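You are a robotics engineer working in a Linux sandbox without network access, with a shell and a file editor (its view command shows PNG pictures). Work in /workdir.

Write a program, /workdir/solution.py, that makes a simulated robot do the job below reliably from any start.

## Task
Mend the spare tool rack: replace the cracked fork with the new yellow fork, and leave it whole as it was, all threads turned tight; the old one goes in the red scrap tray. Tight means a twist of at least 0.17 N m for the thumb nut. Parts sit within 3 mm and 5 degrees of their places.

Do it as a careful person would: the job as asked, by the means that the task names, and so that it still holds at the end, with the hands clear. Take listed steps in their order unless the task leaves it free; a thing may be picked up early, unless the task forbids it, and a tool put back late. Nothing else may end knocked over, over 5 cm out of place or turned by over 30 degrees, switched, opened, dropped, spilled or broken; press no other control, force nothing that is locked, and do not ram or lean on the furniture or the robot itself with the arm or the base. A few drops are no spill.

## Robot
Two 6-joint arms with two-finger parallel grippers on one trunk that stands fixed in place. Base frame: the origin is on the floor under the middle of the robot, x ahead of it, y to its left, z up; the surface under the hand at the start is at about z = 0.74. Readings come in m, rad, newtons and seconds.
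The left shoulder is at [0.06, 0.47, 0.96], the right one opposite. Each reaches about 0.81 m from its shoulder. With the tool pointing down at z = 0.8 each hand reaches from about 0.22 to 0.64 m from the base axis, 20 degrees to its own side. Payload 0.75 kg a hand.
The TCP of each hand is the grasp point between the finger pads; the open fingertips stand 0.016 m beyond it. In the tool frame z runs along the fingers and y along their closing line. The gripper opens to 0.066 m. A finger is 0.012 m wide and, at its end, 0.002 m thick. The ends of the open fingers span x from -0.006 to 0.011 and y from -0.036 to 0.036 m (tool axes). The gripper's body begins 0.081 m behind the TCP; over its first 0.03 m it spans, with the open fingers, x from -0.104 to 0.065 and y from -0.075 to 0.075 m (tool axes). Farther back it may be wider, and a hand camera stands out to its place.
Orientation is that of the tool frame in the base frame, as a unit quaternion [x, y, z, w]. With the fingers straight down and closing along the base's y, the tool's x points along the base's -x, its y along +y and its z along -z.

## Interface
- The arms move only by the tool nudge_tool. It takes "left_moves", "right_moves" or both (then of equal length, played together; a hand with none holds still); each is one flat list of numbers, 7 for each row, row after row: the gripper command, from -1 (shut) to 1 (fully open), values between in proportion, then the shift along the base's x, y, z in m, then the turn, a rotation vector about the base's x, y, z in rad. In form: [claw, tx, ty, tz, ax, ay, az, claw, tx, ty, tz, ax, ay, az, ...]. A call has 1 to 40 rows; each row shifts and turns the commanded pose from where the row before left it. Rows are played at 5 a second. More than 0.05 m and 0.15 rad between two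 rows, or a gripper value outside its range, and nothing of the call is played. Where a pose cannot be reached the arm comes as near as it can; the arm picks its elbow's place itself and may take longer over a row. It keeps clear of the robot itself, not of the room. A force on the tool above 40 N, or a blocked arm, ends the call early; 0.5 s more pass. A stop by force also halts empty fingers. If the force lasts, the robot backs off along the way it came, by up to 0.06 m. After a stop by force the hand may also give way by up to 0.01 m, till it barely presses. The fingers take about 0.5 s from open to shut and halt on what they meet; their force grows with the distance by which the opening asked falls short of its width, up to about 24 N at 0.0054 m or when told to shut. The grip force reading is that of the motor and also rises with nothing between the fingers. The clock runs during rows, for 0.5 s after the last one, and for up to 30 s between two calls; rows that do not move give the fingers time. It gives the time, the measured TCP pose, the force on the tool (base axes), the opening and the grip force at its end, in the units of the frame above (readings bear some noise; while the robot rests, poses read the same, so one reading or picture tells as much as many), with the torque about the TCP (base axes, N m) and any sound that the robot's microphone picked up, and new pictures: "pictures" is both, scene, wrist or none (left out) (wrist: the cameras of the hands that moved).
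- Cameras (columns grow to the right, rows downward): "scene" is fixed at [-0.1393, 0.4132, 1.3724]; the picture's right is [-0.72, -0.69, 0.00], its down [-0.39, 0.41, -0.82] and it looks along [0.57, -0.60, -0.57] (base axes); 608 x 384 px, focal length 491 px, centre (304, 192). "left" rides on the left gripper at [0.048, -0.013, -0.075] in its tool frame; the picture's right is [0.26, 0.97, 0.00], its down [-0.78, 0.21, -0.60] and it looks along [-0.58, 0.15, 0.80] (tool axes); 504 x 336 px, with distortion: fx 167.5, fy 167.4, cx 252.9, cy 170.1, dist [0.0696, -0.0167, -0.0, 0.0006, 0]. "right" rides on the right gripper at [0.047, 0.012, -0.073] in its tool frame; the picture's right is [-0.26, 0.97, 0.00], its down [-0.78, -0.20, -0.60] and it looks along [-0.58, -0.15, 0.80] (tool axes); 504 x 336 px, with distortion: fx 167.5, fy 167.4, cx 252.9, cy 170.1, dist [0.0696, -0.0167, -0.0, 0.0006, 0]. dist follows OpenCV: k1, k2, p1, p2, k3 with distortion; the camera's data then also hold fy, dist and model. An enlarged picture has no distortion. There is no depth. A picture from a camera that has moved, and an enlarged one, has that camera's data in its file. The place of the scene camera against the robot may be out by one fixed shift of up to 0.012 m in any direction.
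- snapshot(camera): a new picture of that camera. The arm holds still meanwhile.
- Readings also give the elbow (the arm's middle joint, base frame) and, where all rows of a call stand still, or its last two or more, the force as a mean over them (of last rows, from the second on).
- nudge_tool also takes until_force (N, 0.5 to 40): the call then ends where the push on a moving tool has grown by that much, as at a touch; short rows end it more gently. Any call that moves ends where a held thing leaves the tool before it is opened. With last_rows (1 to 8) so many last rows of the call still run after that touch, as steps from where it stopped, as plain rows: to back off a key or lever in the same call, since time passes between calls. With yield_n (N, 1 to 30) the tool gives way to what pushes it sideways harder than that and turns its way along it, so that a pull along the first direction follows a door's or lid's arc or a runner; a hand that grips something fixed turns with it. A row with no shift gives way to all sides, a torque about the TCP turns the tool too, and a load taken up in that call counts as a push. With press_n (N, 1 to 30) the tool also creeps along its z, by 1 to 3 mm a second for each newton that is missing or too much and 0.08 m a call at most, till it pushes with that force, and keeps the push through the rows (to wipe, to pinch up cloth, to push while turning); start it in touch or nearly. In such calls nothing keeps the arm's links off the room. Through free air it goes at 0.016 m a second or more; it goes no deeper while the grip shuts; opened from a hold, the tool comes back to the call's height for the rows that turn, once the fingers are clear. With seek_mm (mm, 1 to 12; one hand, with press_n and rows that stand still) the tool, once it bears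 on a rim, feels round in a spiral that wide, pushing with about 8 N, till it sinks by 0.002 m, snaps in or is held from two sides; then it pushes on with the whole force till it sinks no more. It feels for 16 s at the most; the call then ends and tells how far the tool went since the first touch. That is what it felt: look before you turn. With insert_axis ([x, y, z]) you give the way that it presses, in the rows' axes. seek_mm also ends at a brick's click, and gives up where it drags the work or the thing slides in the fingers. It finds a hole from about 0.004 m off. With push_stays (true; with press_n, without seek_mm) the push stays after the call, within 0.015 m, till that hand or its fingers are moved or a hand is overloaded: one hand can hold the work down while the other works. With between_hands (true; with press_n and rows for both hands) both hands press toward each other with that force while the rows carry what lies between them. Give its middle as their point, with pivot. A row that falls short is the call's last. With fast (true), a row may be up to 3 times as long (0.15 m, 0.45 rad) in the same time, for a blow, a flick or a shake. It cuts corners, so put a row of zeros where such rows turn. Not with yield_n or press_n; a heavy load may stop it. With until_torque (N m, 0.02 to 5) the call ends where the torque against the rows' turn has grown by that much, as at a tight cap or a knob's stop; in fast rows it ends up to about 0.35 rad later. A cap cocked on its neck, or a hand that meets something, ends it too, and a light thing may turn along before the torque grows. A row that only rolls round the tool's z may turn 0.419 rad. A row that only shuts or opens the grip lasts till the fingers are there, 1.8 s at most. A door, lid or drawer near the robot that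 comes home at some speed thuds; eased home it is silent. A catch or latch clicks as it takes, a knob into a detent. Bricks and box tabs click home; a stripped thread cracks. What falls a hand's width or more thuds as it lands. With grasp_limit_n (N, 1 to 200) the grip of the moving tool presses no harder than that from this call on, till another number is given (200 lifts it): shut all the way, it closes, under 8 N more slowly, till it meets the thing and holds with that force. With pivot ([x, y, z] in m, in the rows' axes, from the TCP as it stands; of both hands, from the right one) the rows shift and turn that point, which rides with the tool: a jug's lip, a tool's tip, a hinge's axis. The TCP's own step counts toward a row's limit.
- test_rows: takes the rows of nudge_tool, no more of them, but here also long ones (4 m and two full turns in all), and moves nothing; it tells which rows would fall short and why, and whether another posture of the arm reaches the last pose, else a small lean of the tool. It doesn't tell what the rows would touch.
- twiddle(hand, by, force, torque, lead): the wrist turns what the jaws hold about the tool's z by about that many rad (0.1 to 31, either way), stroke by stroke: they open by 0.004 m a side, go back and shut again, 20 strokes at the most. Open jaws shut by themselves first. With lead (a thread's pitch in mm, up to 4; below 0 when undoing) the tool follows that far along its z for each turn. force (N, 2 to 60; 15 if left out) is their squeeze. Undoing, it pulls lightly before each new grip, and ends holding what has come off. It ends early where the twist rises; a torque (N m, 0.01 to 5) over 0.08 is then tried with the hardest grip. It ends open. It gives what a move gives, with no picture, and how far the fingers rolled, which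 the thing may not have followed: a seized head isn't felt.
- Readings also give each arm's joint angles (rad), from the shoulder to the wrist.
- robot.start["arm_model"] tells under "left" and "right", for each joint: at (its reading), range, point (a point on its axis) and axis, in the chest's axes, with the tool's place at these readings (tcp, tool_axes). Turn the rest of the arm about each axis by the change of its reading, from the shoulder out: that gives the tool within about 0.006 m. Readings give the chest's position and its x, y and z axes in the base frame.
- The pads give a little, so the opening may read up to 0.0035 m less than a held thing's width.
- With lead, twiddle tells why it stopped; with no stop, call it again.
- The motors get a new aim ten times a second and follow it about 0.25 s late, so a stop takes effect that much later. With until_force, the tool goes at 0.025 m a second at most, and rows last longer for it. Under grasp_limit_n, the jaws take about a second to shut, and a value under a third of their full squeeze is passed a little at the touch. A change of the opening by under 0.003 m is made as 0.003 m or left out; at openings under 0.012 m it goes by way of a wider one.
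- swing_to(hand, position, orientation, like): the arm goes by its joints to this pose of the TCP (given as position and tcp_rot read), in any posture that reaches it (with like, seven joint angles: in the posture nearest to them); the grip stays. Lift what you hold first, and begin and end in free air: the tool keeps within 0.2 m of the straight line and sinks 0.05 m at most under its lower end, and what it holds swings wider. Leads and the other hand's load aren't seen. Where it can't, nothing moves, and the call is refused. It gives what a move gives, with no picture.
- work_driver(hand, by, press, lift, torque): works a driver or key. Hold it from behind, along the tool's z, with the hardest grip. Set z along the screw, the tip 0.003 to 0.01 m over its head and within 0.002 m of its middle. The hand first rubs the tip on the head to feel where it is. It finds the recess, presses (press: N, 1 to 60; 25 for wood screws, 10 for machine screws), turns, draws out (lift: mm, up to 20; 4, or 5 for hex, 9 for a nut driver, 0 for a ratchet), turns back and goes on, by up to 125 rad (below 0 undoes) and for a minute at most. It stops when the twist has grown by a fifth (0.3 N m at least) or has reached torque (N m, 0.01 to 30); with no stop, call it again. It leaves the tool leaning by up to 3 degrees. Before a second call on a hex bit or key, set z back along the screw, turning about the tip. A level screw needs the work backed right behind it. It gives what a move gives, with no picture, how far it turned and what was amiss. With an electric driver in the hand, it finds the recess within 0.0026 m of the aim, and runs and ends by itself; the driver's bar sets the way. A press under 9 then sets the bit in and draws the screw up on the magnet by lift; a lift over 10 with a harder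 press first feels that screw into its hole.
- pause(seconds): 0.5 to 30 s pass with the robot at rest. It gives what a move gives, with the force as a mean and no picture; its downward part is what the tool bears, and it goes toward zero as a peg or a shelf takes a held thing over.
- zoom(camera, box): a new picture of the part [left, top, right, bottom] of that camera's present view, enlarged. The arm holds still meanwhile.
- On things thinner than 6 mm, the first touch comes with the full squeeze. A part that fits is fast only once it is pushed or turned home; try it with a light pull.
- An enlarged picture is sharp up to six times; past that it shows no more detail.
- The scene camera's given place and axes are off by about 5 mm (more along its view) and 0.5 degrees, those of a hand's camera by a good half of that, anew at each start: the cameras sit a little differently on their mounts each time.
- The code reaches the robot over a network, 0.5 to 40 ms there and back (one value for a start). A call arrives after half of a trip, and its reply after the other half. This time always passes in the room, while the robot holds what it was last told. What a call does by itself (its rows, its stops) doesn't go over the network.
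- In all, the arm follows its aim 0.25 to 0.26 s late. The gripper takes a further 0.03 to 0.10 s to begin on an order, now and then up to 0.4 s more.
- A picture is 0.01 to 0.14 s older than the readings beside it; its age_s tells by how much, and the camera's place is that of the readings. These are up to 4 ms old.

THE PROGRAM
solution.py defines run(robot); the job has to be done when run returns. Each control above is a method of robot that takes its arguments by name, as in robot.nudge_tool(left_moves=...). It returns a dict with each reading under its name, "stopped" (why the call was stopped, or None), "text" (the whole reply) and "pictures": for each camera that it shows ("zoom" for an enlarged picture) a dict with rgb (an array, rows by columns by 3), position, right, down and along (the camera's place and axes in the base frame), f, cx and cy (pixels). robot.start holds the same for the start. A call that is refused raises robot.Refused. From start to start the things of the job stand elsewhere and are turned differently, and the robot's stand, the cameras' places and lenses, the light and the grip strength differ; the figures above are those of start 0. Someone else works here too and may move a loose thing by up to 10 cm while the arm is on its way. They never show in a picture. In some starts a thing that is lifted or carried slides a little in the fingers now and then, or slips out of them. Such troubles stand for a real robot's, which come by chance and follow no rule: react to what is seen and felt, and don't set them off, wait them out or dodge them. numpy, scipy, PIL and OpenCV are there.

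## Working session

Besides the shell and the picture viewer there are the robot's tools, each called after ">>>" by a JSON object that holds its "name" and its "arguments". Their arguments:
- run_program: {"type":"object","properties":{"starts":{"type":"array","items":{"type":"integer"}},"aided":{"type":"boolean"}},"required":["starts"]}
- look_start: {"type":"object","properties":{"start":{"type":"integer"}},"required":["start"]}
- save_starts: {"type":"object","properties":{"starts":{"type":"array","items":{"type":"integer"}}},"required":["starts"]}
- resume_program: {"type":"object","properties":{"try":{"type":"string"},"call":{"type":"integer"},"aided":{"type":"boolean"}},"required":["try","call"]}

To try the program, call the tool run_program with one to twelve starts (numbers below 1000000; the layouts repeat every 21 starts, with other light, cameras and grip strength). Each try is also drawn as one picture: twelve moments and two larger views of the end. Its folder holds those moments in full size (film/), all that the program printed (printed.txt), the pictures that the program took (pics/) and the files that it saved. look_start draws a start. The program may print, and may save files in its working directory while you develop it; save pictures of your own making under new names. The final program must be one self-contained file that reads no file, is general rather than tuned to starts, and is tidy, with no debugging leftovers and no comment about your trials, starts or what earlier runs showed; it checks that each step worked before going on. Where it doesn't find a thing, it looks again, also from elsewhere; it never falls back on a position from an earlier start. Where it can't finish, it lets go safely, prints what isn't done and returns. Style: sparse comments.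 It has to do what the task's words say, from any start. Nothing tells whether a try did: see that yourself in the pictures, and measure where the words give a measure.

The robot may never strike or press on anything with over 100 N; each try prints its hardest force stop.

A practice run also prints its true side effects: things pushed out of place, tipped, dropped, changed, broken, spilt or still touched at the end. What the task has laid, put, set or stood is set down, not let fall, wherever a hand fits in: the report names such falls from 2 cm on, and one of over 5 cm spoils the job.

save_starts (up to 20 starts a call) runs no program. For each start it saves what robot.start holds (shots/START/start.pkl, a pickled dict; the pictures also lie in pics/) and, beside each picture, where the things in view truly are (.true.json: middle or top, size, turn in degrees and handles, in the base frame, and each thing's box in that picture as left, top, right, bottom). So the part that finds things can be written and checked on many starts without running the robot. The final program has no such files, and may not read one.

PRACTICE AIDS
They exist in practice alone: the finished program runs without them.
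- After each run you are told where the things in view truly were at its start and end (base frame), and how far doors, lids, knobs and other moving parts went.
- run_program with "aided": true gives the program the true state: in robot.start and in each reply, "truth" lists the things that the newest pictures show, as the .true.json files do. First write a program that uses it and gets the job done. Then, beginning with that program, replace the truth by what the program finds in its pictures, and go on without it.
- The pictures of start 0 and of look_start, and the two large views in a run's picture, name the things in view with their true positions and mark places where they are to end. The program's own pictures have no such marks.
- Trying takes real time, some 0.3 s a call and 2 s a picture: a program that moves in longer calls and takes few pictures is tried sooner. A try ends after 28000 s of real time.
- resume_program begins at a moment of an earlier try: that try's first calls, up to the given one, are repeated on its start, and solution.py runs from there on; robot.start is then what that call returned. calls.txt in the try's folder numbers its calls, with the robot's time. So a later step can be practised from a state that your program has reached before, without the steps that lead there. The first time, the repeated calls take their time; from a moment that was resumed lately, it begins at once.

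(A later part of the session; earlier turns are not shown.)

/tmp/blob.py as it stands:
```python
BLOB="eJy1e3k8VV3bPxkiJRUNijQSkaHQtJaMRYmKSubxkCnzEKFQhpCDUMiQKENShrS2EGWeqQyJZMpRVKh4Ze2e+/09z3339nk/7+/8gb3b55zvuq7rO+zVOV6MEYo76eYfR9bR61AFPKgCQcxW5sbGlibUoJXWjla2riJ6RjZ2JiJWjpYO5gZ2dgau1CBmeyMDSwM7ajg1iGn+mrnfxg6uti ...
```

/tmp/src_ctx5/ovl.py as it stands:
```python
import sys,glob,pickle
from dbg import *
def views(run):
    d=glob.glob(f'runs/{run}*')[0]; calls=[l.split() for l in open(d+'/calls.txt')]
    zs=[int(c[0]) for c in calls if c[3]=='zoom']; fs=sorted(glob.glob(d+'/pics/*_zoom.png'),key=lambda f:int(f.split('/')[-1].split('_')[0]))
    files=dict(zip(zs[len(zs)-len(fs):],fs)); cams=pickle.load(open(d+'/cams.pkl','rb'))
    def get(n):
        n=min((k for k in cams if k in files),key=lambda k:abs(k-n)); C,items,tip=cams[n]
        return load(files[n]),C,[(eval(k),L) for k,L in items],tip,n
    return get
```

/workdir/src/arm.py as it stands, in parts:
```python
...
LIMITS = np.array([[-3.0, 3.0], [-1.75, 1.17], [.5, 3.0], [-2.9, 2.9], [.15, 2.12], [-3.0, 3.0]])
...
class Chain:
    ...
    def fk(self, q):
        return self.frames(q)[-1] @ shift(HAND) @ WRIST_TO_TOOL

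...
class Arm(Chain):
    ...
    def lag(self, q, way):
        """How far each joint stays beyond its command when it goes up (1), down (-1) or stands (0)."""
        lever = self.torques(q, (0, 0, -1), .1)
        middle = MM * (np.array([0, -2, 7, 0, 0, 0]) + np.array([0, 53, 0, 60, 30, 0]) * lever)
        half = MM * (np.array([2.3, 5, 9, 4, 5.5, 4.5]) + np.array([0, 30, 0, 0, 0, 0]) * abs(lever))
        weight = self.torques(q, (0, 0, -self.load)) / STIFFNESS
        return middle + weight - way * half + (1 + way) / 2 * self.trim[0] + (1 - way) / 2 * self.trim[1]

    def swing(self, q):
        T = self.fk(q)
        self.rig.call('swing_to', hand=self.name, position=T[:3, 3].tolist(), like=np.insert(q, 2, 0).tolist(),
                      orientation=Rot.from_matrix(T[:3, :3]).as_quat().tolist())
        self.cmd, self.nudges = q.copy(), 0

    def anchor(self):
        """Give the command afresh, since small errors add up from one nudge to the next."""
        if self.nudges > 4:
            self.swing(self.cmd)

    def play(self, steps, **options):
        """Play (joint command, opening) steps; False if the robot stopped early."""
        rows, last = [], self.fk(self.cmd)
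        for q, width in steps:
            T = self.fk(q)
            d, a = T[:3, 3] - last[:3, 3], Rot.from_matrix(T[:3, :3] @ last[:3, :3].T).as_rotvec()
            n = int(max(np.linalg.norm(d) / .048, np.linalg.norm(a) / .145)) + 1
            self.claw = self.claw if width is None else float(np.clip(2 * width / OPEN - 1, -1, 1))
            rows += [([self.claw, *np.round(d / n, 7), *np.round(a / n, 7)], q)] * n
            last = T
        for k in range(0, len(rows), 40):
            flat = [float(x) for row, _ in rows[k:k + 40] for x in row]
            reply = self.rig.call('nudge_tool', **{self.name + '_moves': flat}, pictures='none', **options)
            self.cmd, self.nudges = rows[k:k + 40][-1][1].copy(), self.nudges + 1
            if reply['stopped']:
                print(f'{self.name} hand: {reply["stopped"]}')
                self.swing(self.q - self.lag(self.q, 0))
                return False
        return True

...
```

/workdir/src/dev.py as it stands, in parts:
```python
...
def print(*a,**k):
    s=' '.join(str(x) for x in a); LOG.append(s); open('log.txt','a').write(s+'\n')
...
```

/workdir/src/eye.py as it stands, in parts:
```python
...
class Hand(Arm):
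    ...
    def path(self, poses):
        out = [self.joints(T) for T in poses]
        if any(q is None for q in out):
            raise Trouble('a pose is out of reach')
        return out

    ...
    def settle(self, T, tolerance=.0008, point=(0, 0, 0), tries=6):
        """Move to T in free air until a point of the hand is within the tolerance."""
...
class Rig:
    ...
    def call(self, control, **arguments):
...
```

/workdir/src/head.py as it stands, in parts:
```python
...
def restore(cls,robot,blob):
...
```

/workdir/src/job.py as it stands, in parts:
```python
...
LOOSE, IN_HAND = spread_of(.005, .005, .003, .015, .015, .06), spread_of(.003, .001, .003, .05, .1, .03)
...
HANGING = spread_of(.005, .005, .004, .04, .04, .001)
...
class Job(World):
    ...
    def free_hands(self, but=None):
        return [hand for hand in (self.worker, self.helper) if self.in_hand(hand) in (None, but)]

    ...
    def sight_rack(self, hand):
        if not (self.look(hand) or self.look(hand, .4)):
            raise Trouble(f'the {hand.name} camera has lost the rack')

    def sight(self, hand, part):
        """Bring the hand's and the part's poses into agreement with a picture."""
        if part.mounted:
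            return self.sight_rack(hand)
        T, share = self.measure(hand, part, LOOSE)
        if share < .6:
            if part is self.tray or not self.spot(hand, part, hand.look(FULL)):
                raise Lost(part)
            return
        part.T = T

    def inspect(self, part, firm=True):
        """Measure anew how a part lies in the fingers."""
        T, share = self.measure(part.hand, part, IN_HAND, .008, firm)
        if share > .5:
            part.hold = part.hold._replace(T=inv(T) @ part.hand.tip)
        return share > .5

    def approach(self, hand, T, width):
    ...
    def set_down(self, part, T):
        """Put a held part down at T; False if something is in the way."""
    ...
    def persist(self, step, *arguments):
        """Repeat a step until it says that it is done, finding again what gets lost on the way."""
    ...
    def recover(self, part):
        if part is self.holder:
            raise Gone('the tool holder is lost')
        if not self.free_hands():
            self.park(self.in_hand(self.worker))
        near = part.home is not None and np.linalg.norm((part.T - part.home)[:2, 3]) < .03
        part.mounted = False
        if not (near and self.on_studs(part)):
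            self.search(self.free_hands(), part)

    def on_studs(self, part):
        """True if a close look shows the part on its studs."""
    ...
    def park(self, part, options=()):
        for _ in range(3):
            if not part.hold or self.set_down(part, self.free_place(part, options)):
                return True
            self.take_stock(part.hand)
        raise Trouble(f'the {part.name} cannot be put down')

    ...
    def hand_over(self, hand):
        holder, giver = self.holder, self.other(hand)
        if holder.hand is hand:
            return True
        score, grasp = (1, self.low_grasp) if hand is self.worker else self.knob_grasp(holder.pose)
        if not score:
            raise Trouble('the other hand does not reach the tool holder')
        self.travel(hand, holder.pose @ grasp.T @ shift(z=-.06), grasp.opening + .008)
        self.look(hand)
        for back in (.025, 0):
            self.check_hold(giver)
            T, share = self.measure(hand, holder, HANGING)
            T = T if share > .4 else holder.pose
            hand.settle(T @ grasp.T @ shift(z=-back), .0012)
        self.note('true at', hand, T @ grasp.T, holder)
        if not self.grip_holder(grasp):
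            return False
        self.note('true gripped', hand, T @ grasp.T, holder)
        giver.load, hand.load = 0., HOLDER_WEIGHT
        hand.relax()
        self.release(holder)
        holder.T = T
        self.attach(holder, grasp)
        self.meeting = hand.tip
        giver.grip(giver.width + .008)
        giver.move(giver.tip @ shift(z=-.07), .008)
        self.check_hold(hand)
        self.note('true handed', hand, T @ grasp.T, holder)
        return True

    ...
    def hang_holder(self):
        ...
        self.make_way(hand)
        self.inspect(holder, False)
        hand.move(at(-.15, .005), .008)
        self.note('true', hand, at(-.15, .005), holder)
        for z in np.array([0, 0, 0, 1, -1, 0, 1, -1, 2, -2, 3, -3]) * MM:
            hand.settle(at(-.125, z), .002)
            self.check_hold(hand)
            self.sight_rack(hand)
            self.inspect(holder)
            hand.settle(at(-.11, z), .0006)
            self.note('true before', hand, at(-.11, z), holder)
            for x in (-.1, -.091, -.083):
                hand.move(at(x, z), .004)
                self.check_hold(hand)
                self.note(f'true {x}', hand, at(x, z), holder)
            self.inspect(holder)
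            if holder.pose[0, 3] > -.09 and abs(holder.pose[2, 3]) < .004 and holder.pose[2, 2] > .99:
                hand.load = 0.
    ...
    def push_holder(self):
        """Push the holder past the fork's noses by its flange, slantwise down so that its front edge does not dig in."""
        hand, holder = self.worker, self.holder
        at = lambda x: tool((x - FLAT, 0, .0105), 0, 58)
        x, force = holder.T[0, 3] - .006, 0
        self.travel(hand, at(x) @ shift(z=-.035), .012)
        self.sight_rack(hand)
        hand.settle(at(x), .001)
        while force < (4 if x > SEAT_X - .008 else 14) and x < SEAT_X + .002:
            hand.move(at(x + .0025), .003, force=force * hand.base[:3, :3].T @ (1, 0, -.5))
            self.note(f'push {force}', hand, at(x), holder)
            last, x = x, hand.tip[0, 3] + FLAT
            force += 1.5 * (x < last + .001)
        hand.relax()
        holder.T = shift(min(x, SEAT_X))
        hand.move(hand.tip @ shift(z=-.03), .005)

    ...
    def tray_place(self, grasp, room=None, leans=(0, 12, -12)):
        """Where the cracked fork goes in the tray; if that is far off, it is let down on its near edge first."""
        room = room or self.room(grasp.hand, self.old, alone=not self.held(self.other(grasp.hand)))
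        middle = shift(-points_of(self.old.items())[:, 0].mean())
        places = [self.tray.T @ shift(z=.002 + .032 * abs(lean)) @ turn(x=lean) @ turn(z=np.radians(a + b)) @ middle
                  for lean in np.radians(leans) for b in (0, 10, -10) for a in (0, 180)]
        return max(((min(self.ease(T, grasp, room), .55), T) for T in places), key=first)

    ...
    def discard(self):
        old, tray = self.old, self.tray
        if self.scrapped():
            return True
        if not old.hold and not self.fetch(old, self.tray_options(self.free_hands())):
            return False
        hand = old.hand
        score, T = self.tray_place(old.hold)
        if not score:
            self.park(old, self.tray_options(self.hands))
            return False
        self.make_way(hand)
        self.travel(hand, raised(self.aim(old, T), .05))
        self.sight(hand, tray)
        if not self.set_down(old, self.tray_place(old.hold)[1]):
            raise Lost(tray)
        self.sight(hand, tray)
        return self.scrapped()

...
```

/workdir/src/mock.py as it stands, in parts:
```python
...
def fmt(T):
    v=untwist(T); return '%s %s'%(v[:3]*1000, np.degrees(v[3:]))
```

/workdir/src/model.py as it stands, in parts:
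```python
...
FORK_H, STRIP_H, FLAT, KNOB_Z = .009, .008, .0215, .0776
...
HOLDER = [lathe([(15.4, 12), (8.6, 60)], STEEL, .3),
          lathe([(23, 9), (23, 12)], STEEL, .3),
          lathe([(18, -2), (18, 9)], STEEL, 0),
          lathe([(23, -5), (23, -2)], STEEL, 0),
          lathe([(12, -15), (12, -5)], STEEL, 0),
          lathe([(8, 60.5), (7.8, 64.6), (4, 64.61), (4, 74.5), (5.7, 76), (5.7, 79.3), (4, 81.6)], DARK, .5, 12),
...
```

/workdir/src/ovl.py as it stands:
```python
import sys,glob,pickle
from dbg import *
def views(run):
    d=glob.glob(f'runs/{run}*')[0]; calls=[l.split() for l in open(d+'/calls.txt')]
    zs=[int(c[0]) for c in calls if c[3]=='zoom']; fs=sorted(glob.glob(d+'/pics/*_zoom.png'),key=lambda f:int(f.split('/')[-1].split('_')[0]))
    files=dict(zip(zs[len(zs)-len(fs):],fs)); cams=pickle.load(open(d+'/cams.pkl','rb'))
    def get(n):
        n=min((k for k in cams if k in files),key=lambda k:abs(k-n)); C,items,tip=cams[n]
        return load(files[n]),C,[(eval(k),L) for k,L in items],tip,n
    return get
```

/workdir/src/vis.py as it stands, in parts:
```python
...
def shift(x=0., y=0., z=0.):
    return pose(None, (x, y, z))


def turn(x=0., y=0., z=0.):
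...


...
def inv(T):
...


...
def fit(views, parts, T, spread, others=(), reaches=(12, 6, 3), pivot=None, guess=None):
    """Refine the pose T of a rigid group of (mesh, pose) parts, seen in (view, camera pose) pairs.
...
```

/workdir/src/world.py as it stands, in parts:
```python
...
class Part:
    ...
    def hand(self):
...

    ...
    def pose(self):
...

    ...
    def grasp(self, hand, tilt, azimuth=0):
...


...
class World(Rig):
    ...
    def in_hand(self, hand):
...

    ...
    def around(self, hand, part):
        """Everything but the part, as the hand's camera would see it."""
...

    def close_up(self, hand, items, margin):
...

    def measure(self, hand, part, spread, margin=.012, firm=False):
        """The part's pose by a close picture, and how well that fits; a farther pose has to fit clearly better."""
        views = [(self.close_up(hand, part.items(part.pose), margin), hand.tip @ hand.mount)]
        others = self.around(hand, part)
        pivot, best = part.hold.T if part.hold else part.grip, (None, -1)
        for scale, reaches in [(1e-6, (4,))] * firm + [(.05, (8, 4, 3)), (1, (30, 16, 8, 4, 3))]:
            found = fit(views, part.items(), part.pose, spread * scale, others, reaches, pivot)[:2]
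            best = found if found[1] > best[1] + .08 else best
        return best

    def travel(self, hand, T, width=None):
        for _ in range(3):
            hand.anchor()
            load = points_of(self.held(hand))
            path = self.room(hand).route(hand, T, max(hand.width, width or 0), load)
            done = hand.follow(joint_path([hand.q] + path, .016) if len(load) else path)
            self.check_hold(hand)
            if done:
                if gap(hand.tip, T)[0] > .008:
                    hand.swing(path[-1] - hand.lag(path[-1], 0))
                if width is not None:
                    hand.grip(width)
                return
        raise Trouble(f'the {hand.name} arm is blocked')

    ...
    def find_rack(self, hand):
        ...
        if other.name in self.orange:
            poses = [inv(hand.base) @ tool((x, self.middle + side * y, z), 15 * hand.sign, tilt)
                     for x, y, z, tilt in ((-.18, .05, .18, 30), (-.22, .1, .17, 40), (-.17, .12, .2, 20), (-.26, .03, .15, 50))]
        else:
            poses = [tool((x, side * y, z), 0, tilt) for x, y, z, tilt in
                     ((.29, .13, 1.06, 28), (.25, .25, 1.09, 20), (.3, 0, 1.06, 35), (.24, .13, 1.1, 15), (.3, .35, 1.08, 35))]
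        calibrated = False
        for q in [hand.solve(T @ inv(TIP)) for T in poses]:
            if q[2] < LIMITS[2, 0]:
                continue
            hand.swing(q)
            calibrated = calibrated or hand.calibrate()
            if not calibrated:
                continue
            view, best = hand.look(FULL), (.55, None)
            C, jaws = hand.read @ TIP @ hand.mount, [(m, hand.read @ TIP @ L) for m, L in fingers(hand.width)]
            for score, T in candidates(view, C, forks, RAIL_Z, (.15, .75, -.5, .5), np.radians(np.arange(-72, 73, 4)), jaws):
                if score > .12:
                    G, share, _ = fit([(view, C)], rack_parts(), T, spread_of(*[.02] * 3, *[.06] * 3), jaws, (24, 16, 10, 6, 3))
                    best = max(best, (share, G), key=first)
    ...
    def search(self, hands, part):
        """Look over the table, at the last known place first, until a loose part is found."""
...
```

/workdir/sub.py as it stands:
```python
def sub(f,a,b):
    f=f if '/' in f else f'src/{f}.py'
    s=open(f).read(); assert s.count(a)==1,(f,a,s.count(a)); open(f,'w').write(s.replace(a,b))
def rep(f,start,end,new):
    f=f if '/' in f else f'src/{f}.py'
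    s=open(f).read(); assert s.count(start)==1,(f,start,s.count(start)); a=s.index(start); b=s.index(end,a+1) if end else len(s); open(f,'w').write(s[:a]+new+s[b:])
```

```bash
cd /workdir; grep -n "spot\|measure.*tray" runs/036_start114/log.txt | cut -c1-200; awk '/=== hand_over_left|=== hand_over_right/{f=1} /=== dismount/{f=0} f' runs/036_start113/log.txt | cut -c1-200; cat ov.py; python3 ov.py 036_start113 3 1 1002 1007 1021 1028 1043; cp pics/a.png pics/b.png; python3 ov.py 036_start114 2 1 $(grep "spot.*scrap tray\|measure.*tray" runs/036_start114/log.txt | awk '{print $2}')
```

```text
11: 35    86 spot 0.65 0.81 [0. 0. 0.] [0. 0. 0.] w66.0
12: 35    86 spot 0.55 0.15 [0. 0. 0.] [0. 0. 0.] w66.0
13: 35    86 spot 0.50 0.14 [0. 0. 0.] [0. 0. 0.] w66.0
14:    spot 35 scrap tray [ -98.8 -277.9 -105. ] [  0.    0.  179.9]
15: 39   101 spot 0.81 0.88 [0. 0. 0.] [0. 0. 0.] w66.0
16: 39   101 spot 0.63 0.99 [0. 0. 0.] [0. 0. 0.] w66.0
17: 39   101 spot 0.62 0.51 [0. 0. 0.] [0. 0. 0.] w66.0
18:    spot 39 scrap tray [ -98.2 -280.8 -105. ] [  0.    0.  178.7]
19: 43   116 spot 0.85 0.90 [0. 0. 0.] [0. 0. 0.] w66.0
20: 43   116 spot 0.59 0.44 [0. 0. 0.] [0. 0. 0.] w66.0
21: 43   116 spot 0.54 0.21 [0. 0. 0.] [0. 0. 0.] w66.0
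22:    spot 43 new fork [ -98.8  187.6 -105. ] [ 0.   0.  41.5]
23: 47   124 spot 0.91 0.58 [0. 0. 0.] [0. 0. 0.] w66.0
24: 47   124 spot 0.60 0.20 [0. 0. 0.] [0. 0. 0.] w66.0
25: 47   124 spot 0.52 0.13 [0. 0. 0.] [0. 0. 0.] w66.0
26:    spot 47 new fork [ -96.6  186.6 -105. ] [ 0.  0. 41.]
301:    measure 651 scrap tray 0.00 [0. 0. 0.] [0. 0. 0.]
=== hand_over_left call 69 t 166
    look 72 0.73 [ 0.  -0.5 -1. ] [0.5 0.4 0. ]
    measure 73 tool holder 0.62 [-0.4 -0.1  0.1] [ 0.  -0.1 -0. ]
    measure 80 tool holder 0.67 [-0.2  0.3 -0.2] [-0. -0. -0.]
 84   188 true at   [-0.6 -0.5 -0.6] [ 0.  -0.3 -0.3] w30.0 | [-168.8   91.9   14.4] [-0.1 -0.4 -0.4] | ['[-168.   93.   14.] yaw 179 tilt 178']
 86   189 true gripped [-0.9 -0.5 -0.5] [ 0.1 -0.1 -0.3] w11.8 | [-168.7   91.9   14.4] [-0.1 -0.4 -0.4] | ['[-169.   93.   14.] yaw 179 tilt 179']
 92   195 true handed [-0.3 -1.1  0.8] [-0.  -0.2 -0.4] w11.8 | [-169.2   91.6   15.3] [-0.1 -0.3 -0.4] | ['[-166.   92.   14.] yaw 179 tilt 178']
=== hold_aside_ call 93 t 195
 94   203 parked    [-0.3 -0.  -1.5] [ 0.1  0.  -0.2] w11.8 | [-170.3  280.1   22.5] [-0.  -0.3 -0.5] | ['[-172.  280.   20.] yaw 178 tilt 179']
import sys; sys.path.insert(0,'src')
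from ovl import *
get=views(sys.argv[1]); ims=[]
for n in sys.argv[4:]:
    v,C,items,tip,n=get(int(n)); im=overlay(v,C,items,float(sys.argv[3])); cv2.putText(im,str(n),(4,14),0,.5,(255,255,0)); ims.append(im)
grid(ims,int(sys.argv[2]))
```

View /workdir/pics/b.png

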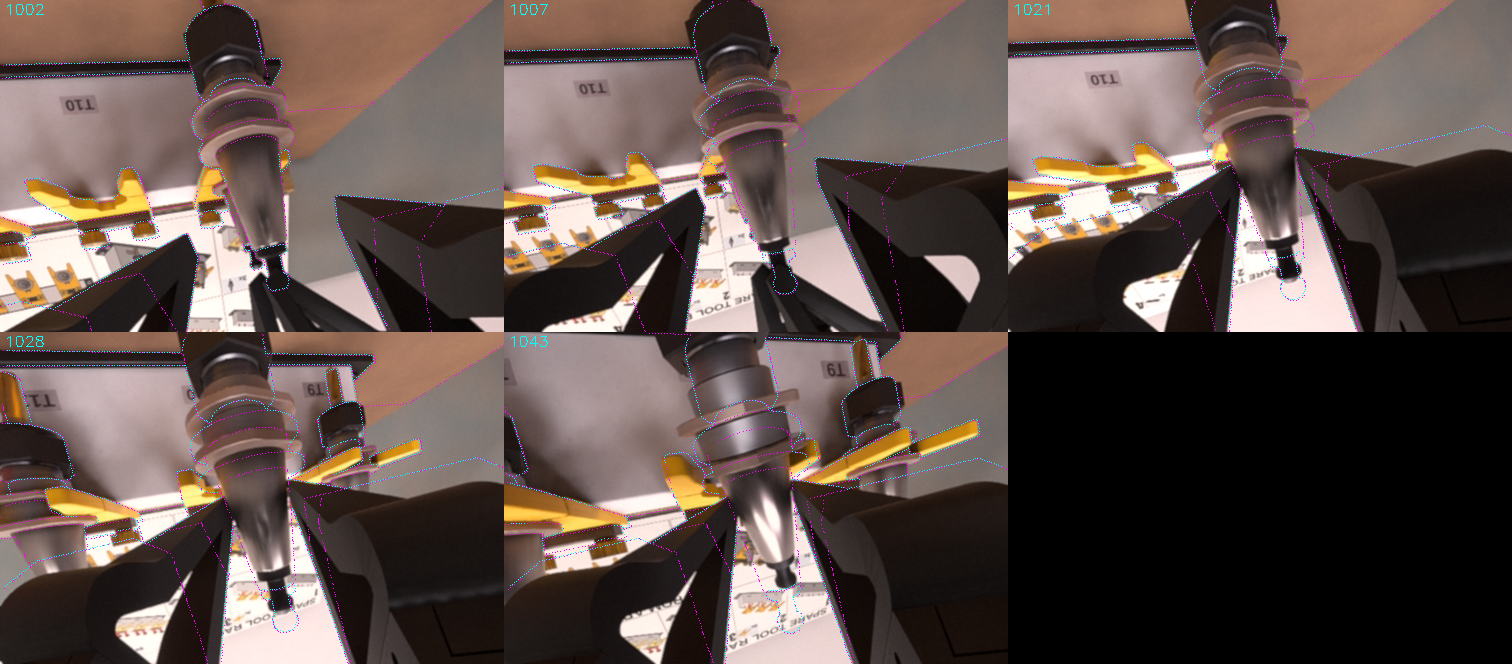

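View /workdir/pics/a.png

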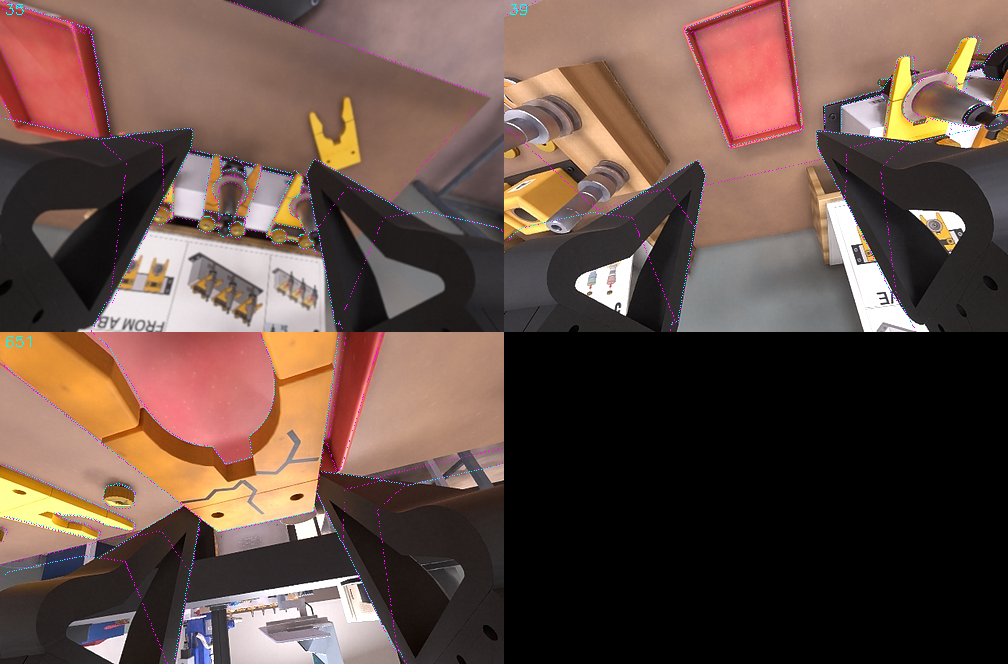

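```bash
cd /workdir; sed -n '/^def fit/,$p' src/vis.py; cat src/ovl.py; for d in runs/03[346]_*; do echo $d $(grep -c "true before" $d/log.txt) $(awk '/=== bring_holder/{f=1} /=== seat/{f=0} f' $d/log.txt | grep "measure.*holder" | awk '{print $5}'); done
```

```text
def fit(views, parts, T, spread, others=(), reaches=(12, 6, 3), pivot=None, guess=None):
    """Refine the pose T of a rigid group of (mesh, pose) parts, seen in (view, camera pose) pairs.

    spread is the prior's covariance about the pivot. Returns the pose, the share of the outline that lies
    on an edge, and the covariance that is left."""
    pivot = np.eye(4) if pivot is None else pivot
    prior, G = T @ pivot, (T if guess is None else guess) @ pivot
    W = np.linalg.inv(spread)
    H, share = W, 0.
    for reach in reaches:
        seen = []
        for view, C in views:
            items = [(m, inv(C) @ G @ inv(pivot) @ L) for m, L in parts] + [(m, inv(C) @ L) for m, L in others]
            o = outline(view, items, len(parts))
            back = inv(G) @ C
            if len(o):
                seen.append((view, C, apply(back, o[:, :3]), o[:, 3:6] @ back[:3, :3].T, o[:, 6:9], o[:, 9]))
        if not seen:
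            break
        for _ in range(2):
            found = []
            for view, C, X, D, contrast, trust in seen:
                A = inv(C) @ G
                uv, normal = image_line(view, apply(A, X), D @ A[:3, :3].T)
                s, w = find_edges(view, uv, normal, contrast, reach)
                found.append((uv + s[:, None] * normal, normal, w * trust))
            for width in (1., .6, .4, .4):
                H, g, hits, total = W.copy(), -W @ untwist(inv(prior) @ G), 0., 0.
                for (view, C, X, _, _, trust), (target, normal, w) in zip(seen, found):
                    A = inv(C) @ G
                    P = apply(A, X)
                    r = ((target - view.project(P)) * normal).sum(1)
                    dP = view.f / P[:, 2:] * np.c_[normal, -(normal * P[:, :2]).sum(1) / P[:, 2]] @ A[:3, :3]
                    J = np.c_[dP, np.cross(X, dP)]
                    weight = w / (1 + (r / (width * reach * .5)) ** 2) ** 2 / 2.5 ** 2
                    H += J.T @ (J * weight[:, None])
                    g += J.T @ (weight * r)
                    hits += (trust * (w > 0) * (abs(r) < np.maximum(1.5, .0006 * view.f / P[:, 2]))).sum()
                    total += trust.sum()
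                G = G @ twist(np.linalg.solve(H, g))
                share = hits / total
    return twist(untwist(G @ inv(pivot))), share, np.linalg.inv(H)
import sys,glob,pickle
from dbg import *
def views(run):
    d=glob.glob(f'runs/{run}*')[0]; calls=[l.split() for l in open(d+'/calls.txt')]
    zs=[int(c[0]) for c in calls if c[3]=='zoom']; fs=sorted(glob.glob(d+'/pics/*_zoom.png'),key=lambda f:int(f.split('/')[-1].split('_')[0]))
    files=dict(zip(zs[len(zs)-len(fs):],fs)); cams=pickle.load(open(d+'/cams.pkl','rb'))
    def get(n):
        n=min((k for k in cams if k in files),key=lambda k:abs(k-n)); C,items,tip=cams[n]
        return load(files[n]),C,[(eval(k),L) for k,L in items],tip,n
    return get
runs/033_start100 1 0.64 0.57 0.65 0.65 0.63
runs/033_start101 1 0.73 0.70 0.65 0.64 0.68
runs/033_start102 1 0.61 0.54 0.68 0.69 0.68
runs/033_start103 1 0.63 0.66 0.68 0.63 0.43
runs/033_start104 1 0.68 0.75 0.70 0.70 0.72
runs/033_start105 1 0.63 0.54 0.60 0.62 0.62
runs/033_start106 1 0.75 0.59 0.65 0.62 0.62
runs/033_start107 1 0.70 0.62 0.60 0.74 0.72
runs/033_start108 0
runs/033_start109 1 0.54 0.54 0.62 0.62 0.62
runs/033_start110 1 0.50 0.42 0.61 0.56 0.60
runs/033_start111 0
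runs/034_start102 0
runs/034_start105 1 0.63 0.58 0.70 0.62 0.64
runs/034_start106 1 0.68 0.60 0.51 0.63 0.64
runs/034_start108 0
runs/034_start109 1 0.64 0.61 0.61 0.57 0.60
runs/034_start111 1 0.75 0.71 0.69 0.70 0.66
runs/036_start102 1 0.58 0.62 0.66 0.69 0.64
runs/036_start108 1 0.45 0.41 0.61 0.71 0.61
runs/036_start112 0
runs/036_start113 1 0.72 0.27 0.10 0.14 0.21
runs/036_start114 0
runs/036_start115 1 0.73 0.63 0.70 0.62 0.67
```

```bash
cd /workdir; cat > /tmp/t10.py <<'E'
import sys; sys.path.insert(0,'src')
from ovl import *
from job import *
from mock import fmt
import time
get=views('036_start113')
for n,sp in ((1002,HANGING),(1007,HANGING),(1021,IN_HAND),(1028,IN_HAND),(1043,IN_HAND)):
    v,C,items,tip,n=get(n)
    k=len(items)-6-len(HOLDER); T=items[k][1]; others=items[:k]+items[-6:]
    parts=[(m,np.eye(4)) for m in HOLDER]; pivot=shift(0,0,.021)
    out=[]; t=time.time()
    for z in (0,-.004,.004,-.008,.008):
        for p in (0,-12,12,-24,24):
            g=T@pivot@shift(z=z)@turn(y=np.radians(p))@inv(pivot)
            G,sh,_=fit([(v,C)],parts,g,sp,others,(12,8,4,3),pivot)
            out.append((round(sh,2),z,p,fmt(inv(T@pivot)@G@pivot)))
    print(n,time.time()-t); [print('  ',o) for o in sorted(out,reverse=True)[:5]]
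E
OMP_NUM_THREADS=1 python3 /tmp/t10.py
```

```text
1002 4.802495002746582
   (np.float64(0.7), 0.004, 0, '[-0.  -0.1 -0.1] [ 0.  -0.2  0. ]')
   (np.float64(0.68), 0, 0, '[ 0.4  0.1 -0.3] [-0.  -0.1  0. ]')
   (np.float64(0.68), -0.004, 0, '[ 0.7  0.2 -0.6] [-0.1  0.   0. ]')
   (np.float64(0.42), 0.008, 0, '[-4.7 -0.7  4.6] [-0.4  0.8  0. ]')
   (np.float64(0.37), -0.004, -12, '[-2.3  0.1 -6.1] [  1.  -11.2   0.1]')
1007 5.087370872497559
   (np.float64(0.56), 0, 0, '[ 1.2 -1.1 -4.5] [-0.5 -0.   0. ]')
   (np.float64(0.56), -0.008, 0, '[ 0.7 -1.5 -6.1] [-0.3 -0.1 -0. ]')
   (np.float64(0.51), -0.004, 0, '[ 0.9 -1.3 -5.2] [-0.3  0.  -0. ]')
   (np.float64(0.35), -0.004, 12, '[-0.3  1.4 -4.4] [-0.3 11.9  0. ]')
   (np.float64(0.34), -0.008, 12, '[-1.5  1.2 -5.3] [-0.3 11.7  0. ]')
1021 4.654841661453247
   (np.float64(0.71), -0.008, 0, '[ 0.3 -0.  -8.1] [-0.2  1.1  0. ]')
   (np.float64(0.65), -0.004, 0, '[ 0.7  0.1 -6.9] [-0.4  2.1 -0. ]')
   (np.float64(0.6), -0.008, 12, '[-0.6  0.2 -7.1] [-1.4  7.6  0.1]')
   (np.float64(0.51), -0.004, 12, '[-0.9  0.3 -4.6] [-1.9 10.9  0.2]')
   (np.float64(0.23), -0.008, -12, '[ 0.5 -0.1 -8.8] [  1.4 -10.4   0.1]')
1028 5.998144626617432
   (np.float64(0.72), -0.008, 0, '[ 0.1  0.  -8. ] [-0.1  1.   0. ]')
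   (np.float64(0.62), -0.004, 0, '[ 1.   0.1 -7. ] [-0.4  1.7  0. ]')
   (np.float64(0.62), -0.008, 12, '[-0.7  0.2 -7.1] [-1.5  7.7  0.1]')
   (np.float64(0.42), -0.004, 12, '[-0.6  0.4 -4.6] [-2.  10.5  0.2]')
   (np.float64(0.34), -0.008, -12, '[ 0.6 -0.1 -8.6] [  1.7 -10.7   0.2]')
1043 6.250046730041504
   (np.float64(0.42), -0.008, -24, '[-0.5  0.2 -9.4] [ -1.  -23.5  -0.2]')
   (np.float64(0.28), -0.004, 0, '[ 0.9 -0.2 -4.7] [ 0.1 -0.4  0. ]')
   (np.float64(0.24), 0, 0, '[-0.   0.   0.2] [-0.6 -1.2  0. ]')
   (np.float64(0.19), 0.004, 0, '[ 0.4 -0.   4.3] [-0.  -1.6  0. ]')
   (np.float64(0.19), -0.008, -12, '[-0.  -0.  -7.6] [  0.3 -11.6   0. ]')
```

```bash
cd /workdir; cat > /tmp/e.py <<'E'
from sub import *
sub('arm','''    def swing(self, q):
        T = self.fk(q)
        self.rig.call('swing_to', hand=self.name, position=T[:3, 3].tolist(), like=np.insert(q, 2, 0).tolist(),
                      orientation=Rot.from_matrix(T[:3, :3]).as_quat().tolist())
        self.cmd, self.nudges = q.copy(), 0
''','''    def swing(self, q):
        """Go to q by the joints; False if the robot refuses, as it does close to the other hand."""
        T = self.fk(q)
        try:
            self.rig.call('swing_to', hand=self.name, position=T[:3, 3].tolist(), like=np.insert(q, 2, 0).tolist(),
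                          orientation=Rot.from_matrix(T[:3, :3]).as_quat().tolist())
        except Trouble:
            return False
        self.cmd, self.nudges = q.copy(), 0
        return True
''')
sub('arm','''                self.swing(self.q - self.lag(self.q, 0))
                return False''','''                self.cmd = self.q.copy()
                self.swing(self.q - self.lag(self.q, 0))
                return False''')
sub('world','''            if q[2] < LIMITS[2, 0]:
                continue
            hand.swing(q)
''','''            if q[2] < LIMITS[2, 0] or not hand.swing(q):
                continue
''')
rep('world','    def measure(self','    def travel','''    def measure(self, hand, part, spread, margin=.012, firm=False):
        """The part's pose by a close picture, and how well that fits; a farther pose has to fit clearly better."""
        views = [(self.close_up(hand, part.items(part.pose), margin), hand.tip @ hand.mount)]
        others, pivot = self.around(hand, part), part.hold.T if part.hold else part.grip
        refit = lambda T, scale, *reaches: fit(views, part.items(), T, spread * scale, others, reaches, pivot)[:2]
        better = lambda old, new: new if new[1] > old[1] + .08 else old
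        best = refit(part.pose, .05, 8, 4, 3)
        best = better(refit(part.pose, 1e-6, 4), best) if firm else best
        best = better(best, refit(part.pose, 1, 30, 16, 8, 4, 3))
        # The holder's rings look alike, so it is also sought at other heights and leans.
        for lean in (0, -.2, .2, -.4, .4) if part is self.holder and part.hold else ():
            if not lean or best[1] < .45:
                seeds = [part.pose @ shift(z=z) @ pivot @ turn(y=lean) @ inv(pivot) for z in np.linspace(-.01, .01, 6)]
                T = max((refit(seed, 1, 12, 8, 4, 3) for seed in seeds), key=lambda found: found[1])[0]
                best = better(best, refit(T, 1, 8, 4, 3))
        return best

''')
sub('job','''        if share > .5:
            part.hold = part.hold._replace(T=inv(T) @ part.hand.tip)
        return share > .5
''','''        seen = share > (.4 if part is self.holder else .5)
        if seen:
            part.hold = part.hold._replace(T=inv(T) @ part.hand.tip)
        return seen
''')
sub('job','''            T = T if share > .4 else holder.pose
            hand.settle(T @ grasp.T @ shift(z=-back), .0012)
''','''            if share > .35:
                holder.hold = holder.hold._replace(T=inv(T) @ giver.tip)
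            T = holder.pose
            hand.settle(T @ grasp.T @ shift(z=-back), .0012)
''')
sub('job','''            self.sight_rack(hand)
            self.inspect(holder)
            hand.settle(at(-.11, z), .0006)
''','''            self.sight_rack(hand)
            if not self.inspect(holder):
                continue
            hand.settle(at(-.11, z), .0006)
''')
sub('job','''            self.inspect(holder)
            if holder.pose[0, 3] > -.09 and''','''            if self.inspect(holder) and holder.pose[0, 3] > -.09 and''')
sub('job','''        if not self.free_hands():
            self.park(self.in_hand(self.worker))
''','')
sub('job','''            self.search(self.free_hands(), part)

    def on_studs''','''            self.search(self.free_hands() or [self.worker], part)

    def on_studs''')
sub('job','''        self.sight(hand, tray)
        if not self.set_down(old, self.tray_place(old.hold)[1]):''','''        T, share = self.measure(hand, tray, LOOSE)
        tray.T = T if share > .6 else tray.T
        if not self.set_down(old, self.tray_place(old.hold)[1]):''')
E
PYTHONPATH=. python3 /tmp/e.py; for r in 102 108; do grep -B3 -A2 "hand:" runs/036_start$r/log.txt | cut -c1-170; echo; done; for r in 102 108 115; do awk '/=== seat_holder/{f=1} f' runs/036_start$r/log.txt | grep "push\|yaw" | cut -c1-100; echo; done
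```

```text
1091  2097 push 6.0  [ 0.7 -0.9  0.6] [-0.1  0.4  0.2] w11.7
1092  2098 push 7.5  [ 0.5 -1.1  0.6] [0.  0.3 0. ] w11.7
1093  2100 push 9.0  [ 0.5 -1.3  0.7] [0.  0.2 0. ] w12.1
right hand: stopped in row 4 (right hand): the force on the tool passed its limit at 40 N (the readings are from after the stop); the commanded pose is now the measured o
1095  2102 push 10.5 [-0.1  1.   1.8] [ 0.2 -0.2  0.1] w11.7
right hand: stopped in row 6 (right hand): the arm was blocked (hand on something outside); the commanded pose is now the measured one
1097  2104 push 12.0 [-0.1  0.7  1.9] [-0.   0.4  0. ] w11.7
right hand: stopped in row 5 (right hand): the arm was blocked (hand on something outside); the commanded pose is now the measured one
1099  2106 push 13.5 [0.6 1.5 2.3] [0.2 0.  0.4] w11.7
    look 1104 0.72 [-0.   0.3  0.4] [0.1 0.  0. ]
--
1119  2135 push 6.0  [ 0.3  1.2 -0.3] [0.3 0.1 0.2] w11.3
1120  2137 push 7.5  [ 0.2  0.8 -0.3] [0.2 0.1 0.2] w11.3
1121  2138 push 9.0  [ 3.7 -1.3 -0.3] [ 0.   0.  -0.5] w12.1
right hand: stopped in row 4 (right hand): the force on the tool passed its limit at 40 N (the readings are from after the stop); the commanded pose is now the measured o
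1123  2140 push 9.0  [-0.4 -0.4  0.2] [-0.4  0.3 -0.6] w11.7
1124  2141 push 10.5 [ 1.2 -1.2  0.2] [ 0.1  0.7 -0.2] w11.7
right hand: stopped in row 4 (right hand): the force on the tool passed its limit at 40 N (the readings are from after the stop); the commanded pose is now the measured o
1126  2143 push 10.5 [-0.9 -0.2  0.2] [-0.2  0.6 -0.2] w11.7
right hand: stopped in row 5 (right hand): the arm was blocked (hand on something outside); the commanded pose is now the measured one
1128  2146 push 12.0 [-0.   0.   0.2] [-0.1  0.2  0.1] w11.7
right hand: stopped in row 4 (right hand): the force on the tool passed its limit at 40 N (the readings are from after the stop); the commanded pose is now the measured o
1130  2148 push 13.5 [-0.   0.4  0.2] [-0.3  0.1  0. ] w11.7
    look 1135 0.69 [-0.2  0.3  0.2] [ 0.1 -0.1 -0. ]
--
1147  2173 push 1.5  [0.2 1.5 0.9] [0.  0.  0.2] w12.5
1148  2174 push 3.0  [0.3 1.4 0.9] [0.1 0.  0.2] w12.5
1149  2176 push 4.5  [0.2 1.1 0.6] [ 0.1  0.3 -0. ] w12.1
right hand: stopped in row 4 (right hand): the force on the tool passed its limit at 40 N (the readings are from after the stop); the commanded pose is now the measured o
1151  2178 push 6.0  [16.4 -9.6  0.9] [-0.2  0.  -1.2] w11.7
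    look 1156 0.74 [-0.4  0.1  0.4] [-0.1  0.   0.1]

986  1934 push 6.0  [ 0.5 -0.7 -1. ] [ 0.3  0.5 -0.1] w12.6
987  1936 push 7.5  [ 0.4 -1.2 -0.7] [ 0.3  0.5 -0.5] w12.0
988  1937 push 9.0  [ 0.5 -1.1 -0.8] [ 0.4  0.6 -0.5] w12.5
right hand: stopped in row 4 (right hand): the force on the tool passed its limit at 40 N (the readings are from after the stop); the commanded pose is now the measured o
990  1939 push 10.5 [-0.6 -0.3 -0.4] [ 0.6  0.6 -0.9] w11.6
right hand: stopped in row 5 (right hand): the arm was blocked (hand on something outside); the commanded pose is now the measured one
992  1941 push 12.0 [-0.1 -0.3 -1. ] [ 0.6  0.6 -0.9] w11.6
right hand: stopped in row 5 (right hand): the arm was blocked (hand on something outside); the commanded pose is now the measured one
994  1943 push 13.5 [-0.1 -0.3 -1.2] [ 0.9  1.2 -0.8] w11.6
    look 999 0.67 [-0.3  0.2 -0.5] [0.1 0.2 0. ]
--
1011  1968 push 4.5  [0.4 0.6 0.5] [0.3 0.2 0. ] w11.8
1012  1970 push 6.0  [0.4 0.2 0.6] [ 0.6  0.2 -0.5] w11.4
1013  1971 push 7.5  [0.1 0.4 0.2] [ 0.5  0.4 -0.2] w12.2
right hand: stopped in row 4 (right hand): the force on the tool passed its limit at 40 N (the readings are from after the stop); the commanded pose is now the measured o
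1015  1974 push 9.0  [ 21.8 -10.6   0.8] [ 0.8  0.2 -2.4] w11.4
    look 1020 0.71 [-0.6  0.3 -0.3] [ 0.   0.1 -0. ]

1083  2086 push 0    [ 1.4 -0.5  0.4] [0.  0.1 0.1] w11.7
1084  2087 push 0.0  [ 1.6  0.8 -0.4] [0.  0.1 0.1] w11.7
1085  2089 push 0.0  [1.5 1.6 1.2] [-0.  -0.2  0.4] w11.7
1086  2090 push 0.0  [0.2 2.1 1.1] [0.2 0.1 0.2] w12.1
1087  2092 push 1.5  [ 3.6 -0.2  0.7] [-0.  -0.2  0.1] w11.7
1088  2093 push 1.5  [0.3 0.3 0.7] [-0.2 -0.1  0.4] w12.5
1089  2094 push 3.0  [0.4 0.  0.8] [0.  0.1 0.3] w12.1
1090  2096 push 4.5  [ 0.7 -0.7  0.7] [-0.2  0.3  0.1] w11.7
1091  2097 push 6.0  [ 0.7 -0.9  0.6] [-0.1  0.4  0.2] w11.7
1092  2098 push 7.5  [ 0.5 -1.1  0.6] [0.  0.3 0. ] w11.7
1093  2100 push 9.0  [ 0.5 -1.3  0.7] [0.  0.2 0. ] w12.1
1095  2102 push 10.5 [-0.1  1.   1.8] [ 0.2 -0.2  0.1] w11.7
1097  2104 push 12.0 [-0.1  0.7  1.9] [-0.   0.4  0. ] w11.7
1099  2106 push 13.5 [0.6 1.5 2.3] [0.2 0.  0.4] w11.7
1113  2127 push 0    [ 1.9 -1.1 -0.9] [-0.1  0.   0.1] w11.7
1114  2128 push 0.0  [ 1.7  1.1 -0.9] [-0.2 -0.   0.2] w11.7
1115  2130 push 0.0  [ 0.9  2.9 -0.8] [-0.   0.3  0.8] w11.7
1116  2131 push 1.5  [ 0.5  2.4 -0.7] [0.  0.1 0.4] w11.3
1117  2133 push 3.0  [0.4 1.6 0.1] [0.2 0.2 0.1] w11.3
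1118  2134 push 4.5  [ 0.5  1.5 -0.2] [0.4 0.3 0. ] w11.7
1119  2135 push 6.0  [ 0.3  1.2 -0.3] [0.3 0.1 0.2] w11.3
1120  2137 push 7.5  [ 0.2  0.8 -0.3] [0.2 0.1 0.2] w11.3
1121  2138 push 9.0  [ 3.7 -1.3 -0.3] [ 0.   0.  -0.5] w12.1
1123  2140 push 9.0  [-0.4 -0.4  0.2] [-0.4  0.3 -0.6] w11.7
1124  2141 push 10.5 [ 1.2 -1.2  0.2] [ 0.1  0.7 -0.2] w11.7
1126  2143 push 10.5 [-0.9 -0.2  0.2] [-0.2  0.6 -0.2] w11.7
1128  2146 push 12.0 [-0.   0.   0.2] [-0.1  0.2  0.1] w11.7
1130  2148 push 13.5 [-0.   0.4  0.2] [-0.3  0.1  0. ] w11.7
1143  2167 push 0    [ 1.4  1.9 -1.2] [-0.   0.1  0.5] w11.7
1144  2169 push 0.0  [ 2.5 -0.1 -0.8] [0.  0.1 0. ] w11.7
1145  2170 push 0.0  [2.2 0.6 1.4] [ 0.3 -0.1 -0.1] w11.7
1146  2171 push 0.0  [0.3 1.5 1.3] [ 0.3 -0.1  0. ] w12.5
1147  2173 push 1.5  [0.2 1.5 0.9] [0.  0.  0.2] w12.5
1148  2174 push 3.0  [0.3 1.4 0.9] [0.1 0.  0.2] w12.5
1149  2176 push 4.5  [0.2 1.1 0.6] [ 0.1  0.3 -0. ] w12.1
1151  2178 push 6.0  [16.4 -9.6  0.9] [-0.2  0.  -1.2] w11.7
1158  2186 true yaw 14.0 [0. 0. 0.] [0. 0. 0.] w39.8 | [-56.2   0.    4. ] [0. 0. 0.] | ['[-56.   1.
1180  2217 true yaw 0.0 [0. 0. 0.] [0. 0. 0.] w40.2 | [-56.7   0.5   4. ] [0. 0. 0.] | ['[-57.   1. 

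979  1925 push 0    [ 2.   1.2 -0.6] [0.4 0.1 0.2] w11.6
980  1926 push 0.0  [ 1.1 -0.1 -1. ] [ 0.   0.2 -0. ] w11.7
981  1928 push 0.0  [ 0.5  0.7 -0.2] [ 0.2  0.2 -0. ] w11.7
982  1929 push 1.5  [ 0.5  0.8 -0.3] [ 0.5  0.2 -0.1] w11.8
983  1930 push 3.0  [ 1.5 -0.2 -0.4] [0.1 0.2 0. ] w12.0
984  1932 push 3.0  [ 0.3 -0.1 -0.4] [ 0.2  0.4 -0.2] w12.2
985  1933 push 4.5  [ 0.6 -0.6 -0.7] [ 0.4  0.4 -0.4] w12.2
986  1934 push 6.0  [ 0.5 -0.7 -1. ] [ 0.3  0.5 -0.1] w12.6
987  1936 push 7.5  [ 0.4 -1.2 -0.7] [ 0.3  0.5 -0.5] w12.0
988  1937 push 9.0  [ 0.5 -1.1 -0.8] [ 0.4  0.6 -0.5] w12.5
990  1939 push 10.5 [-0.6 -0.3 -0.4] [ 0.6  0.6 -0.9] w11.6
992  1941 push 12.0 [-0.1 -0.3 -1. ] [ 0.6  0.6 -0.9] w11.6
994  1943 push 13.5 [-0.1 -0.3 -1.2] [ 0.9  1.2 -0.8] w11.6
1006  1962 push 0    [ 2.2 -0.8 -0.9] [-0.1  0.1 -0.1] w11.6
1007  1963 push 0.0  [ 0.7  2.6 -1.6] [0.2 0.2 0.5] w11.8
1008  1964 push 1.5  [1.3 0.1 0.4] [ 0.4  0.1 -0.2] w11.4
1009  1966 push 1.5  [0.3 1.1 0.8] [0.1 0.1 0.3] w12.0
1010  1967 push 3.0  [0.2 1.1 0.7] [0.3 0.2 0. ] w12.1
1011  1968 push 4.5  [0.4 0.6 0.5] [0.3 0.2 0. ] w11.8
1012  1970 push 6.0  [0.4 0.2 0.6] [ 0.6  0.2 -0.5] w11.4
1013  1971 push 7.5  [0.1 0.4 0.2] [ 0.5  0.4 -0.2] w12.2
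1015  1974 push 9.0  [ 21.8 -10.6   0.8] [ 0.8  0.2 -2.4] w11.4
1022  1982 true yaw 13.0 [0. 0. 0.] [0. 0. 0.] w39.6 | [-56.6   0.    4. ] [0. 0. 0.] | ['[-56.   0.
1043  2012 true yaw 0.5 [0. 0. 0.] [0. 0. 0.] w40.3 | [-58.6   0.4   4. ] [0. 0. 0.] | ['[-58.   1. 

1243  2279 push 0    [ 0.8 -2.7 -1.6] [-0.3  0.4 -0.3] w11.5
1244  2280 push 1.5  [ 4.2  2.2 -0.4] [-0.  -0.   0.1] w11.5
1245  2282 push 1.5  [ 1.1  1.2 -0.7] [0.  0.5 0.3] w12.7
1246  2283 push 1.5  [ 0.4  1.2 -0.8] [0.1 0.5 0.5] w12.7
1247  2285 push 3.0  [ 0.8  1.4 -1.1] [0.  0.5 0.6] w12.7
1248  2286 push 4.5  [ 0.6  1.1 -1.3] [0.1 0.5 0.2] w12.7
1249  2288 push 6.0  [ 6.2  3.9 -0.9] [0.1 0.2 0.9] w12.7
1250  2289 push 6.0  [17.5 10.8 -1.3] [-0.2 -0.1  2.1] w11.2
1258  2299 true yaw -10.5 [0. 0. 0.] [0. 0. 0.] w39.7 | [-56.2  -0.5   4. ] [0. 0. 0.] | ['[-56.  -1
1274  2321 true yaw 0.0 [0. 0. 0.] [0. 0. 0.] w40.3 | [-56.6  -0.7   4. ] [0. 0. 0.] | ['[-56.  -1. 
1295  2358 down      [ 0.1  0.3 -0.2] [ 0.2 -0.   0.2] w25.4 | [-181.3 -145.5 -100.5] [   0.1   -0. 
1299  2361 held      [ 0.3 -1.2  9.6] [-0.4 -0.  -0.1] w13.3 | [-181.  -147.1  -91.4] [  -0.    -0.9
1319  2390 lies      [ 0.9  1.8 46.4] [ 0.5 -0.4  0.2] w25.1 | [-110.7 -283.9  -97.7] [   0.1    0. 
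```

```bash
cd /workdir; cat res.py; ls runs/036_start102/ck_*seat* runs/036_start108/ck_*seat*; sed -i 's/tool((x - FLAT, 0, .0105), 0, 58)/tool((x - FLAT, 0, -.003), 0, 58)/' src/job.py; cat > /tmp/main.py <<'E'
def main(robot):
    w=restore(Dev,robot,BLOB)
    note=w.note
    def n2(what,hand,G,part): note(what+' x%.1f F%s'%((hand.tip[0,3]+FLAT)*1000,hand.base[:3,:3]@hand.force) if 'push' in what else what,hand,G,part)
    w.note=n2
    w.persist(w.seat_holder)
    print('DONE')
E
python3 res.py 036_start102 $(ls runs/036_start102/ | grep "ck_.*seat" | sed 's/ck_//;s/.pkl//')
```

```text
import sys,glob,base64,zlib,os,pickle
d=glob.glob(f'runs/{sys.argv[1]}*')[0]; raw=open(f'{d}/ck_{sys.argv[2]}.pkl','rb').read()
print(os.path.basename(d),'call',pickle.loads(raw)[0])
open('/tmp/blob.py','w').write('BLOB="%s"\n'%base64.b64encode(zlib.compress(raw)).decode())
os.system('python3 build.py vis model arm eye find plan world job head src/dev.py /tmp/blob.py /tmp/main.py && python3 -c "import solution"')
runs/036_start102/ck_1069_seat_holder_.pkl
runs/036_start108/ck_967_seat_holder_.pkl
036_start102 call 1069
```

>>> {"name": "resume_program", "arguments": {"try": "036_start102", "call": 1069, "aided": true}}

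```text
start 102: the program ran to its end; ended at 2180 s after 85 calls; force stops 4, the hardest at 40 N; side effects: none; picture: runs/037_start102/film.png
truly, at the start (base frame, m): yellow fork middle [0.497, 0.112, 0.849], turned 90.0 degrees; clamp strip middle [0.515, 0.112, 0.858], turned -90.0 degrees; spare tool holder middle [0.458, 0.112, 0.849], turned -90.0 degrees; yellow fork middle [0.393, 0.063, 0.744], turned -41.0 degrees; clamp strip middle [0.515, 0.003, 0.858], turned -90.0 degrees; spare tool holder middle [0.458, 0.003, 0.849], turned -90.0 degrees; yellow fork middle [0.497, -0.105, 0.849], turned 90.0 degrees; clamp strip middle [0.515, -0.105, 0.858], turned -90.0 degrees; spare tool holder middle [0.458, -0.105, 0.849], turned -90.0 degrees; thumb nut middle [0.515, 0.134, 0.869], turned -90.0 degrees; thumb nut middle [0.515, 0.09, 0.869], turned -90.0 degrees; thumb nut middle [0.515, 0.025, 0.869], turned -90.0 degrees; thumb nut middle [0.515, -0.019, 0.869], turned -90.0 degrees; thumb nut middle [0.515, -0.083, 0.869], turned -90.0 degrees; thumb nut middle [0.515, -0.127, 0.869], turned -90.0 degrees; cracked fork middle [0.497, 0.003, 0.849], turned 90.0 degrees
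truly, at the end (base frame, m): yellow fork middle [0.497, 0.112, 0.849], turned 90.0 degrees; clamp strip middle [0.515, 0.112, 0.858], turned -90.0 degrees; spare tool holder middle [0.458, 0.112, 0.849], turned -90.0 degrees; yellow fork middle [0.498, 0.004, 0.849], turned 90.0 degrees; clamp strip middle [0.516, 0.004, 0.858], turned -90.0 degrees; spare tool holder middle [0.459, 0.004, 0.849], turned -91.0 degrees; yellow fork middle [0.497, -0.105, 0.849], turned 90.0 degrees; clamp strip middle [0.515, -0.105, 0.858], turned -90.0 degrees; spare tool holder middle [0.458, -0.105, 0.849], turned -90.0 degrees; thumb nut middle [0.515, 0.134, 0.869], turned -90.0 degrees; thumb nut middle [0.515, 0.09, 0.869], turned -90.0 degrees; thumb nut middle [0.515, 0.025, 0.869], turned 32.0 degrees; thumb nut middle [0.515, -0.019, 0.869], turned -27.0 degrees; thumb nut middle [0.515, -0.083, 0.869], turned -90.0 degrees; thumb nut middle [0.515, -0.127, 0.869], turned -90.0 degrees; cracked fork middle [0.403, -0.275, 0.748], turned -91.0 degrees
DONE | cpu 8
```

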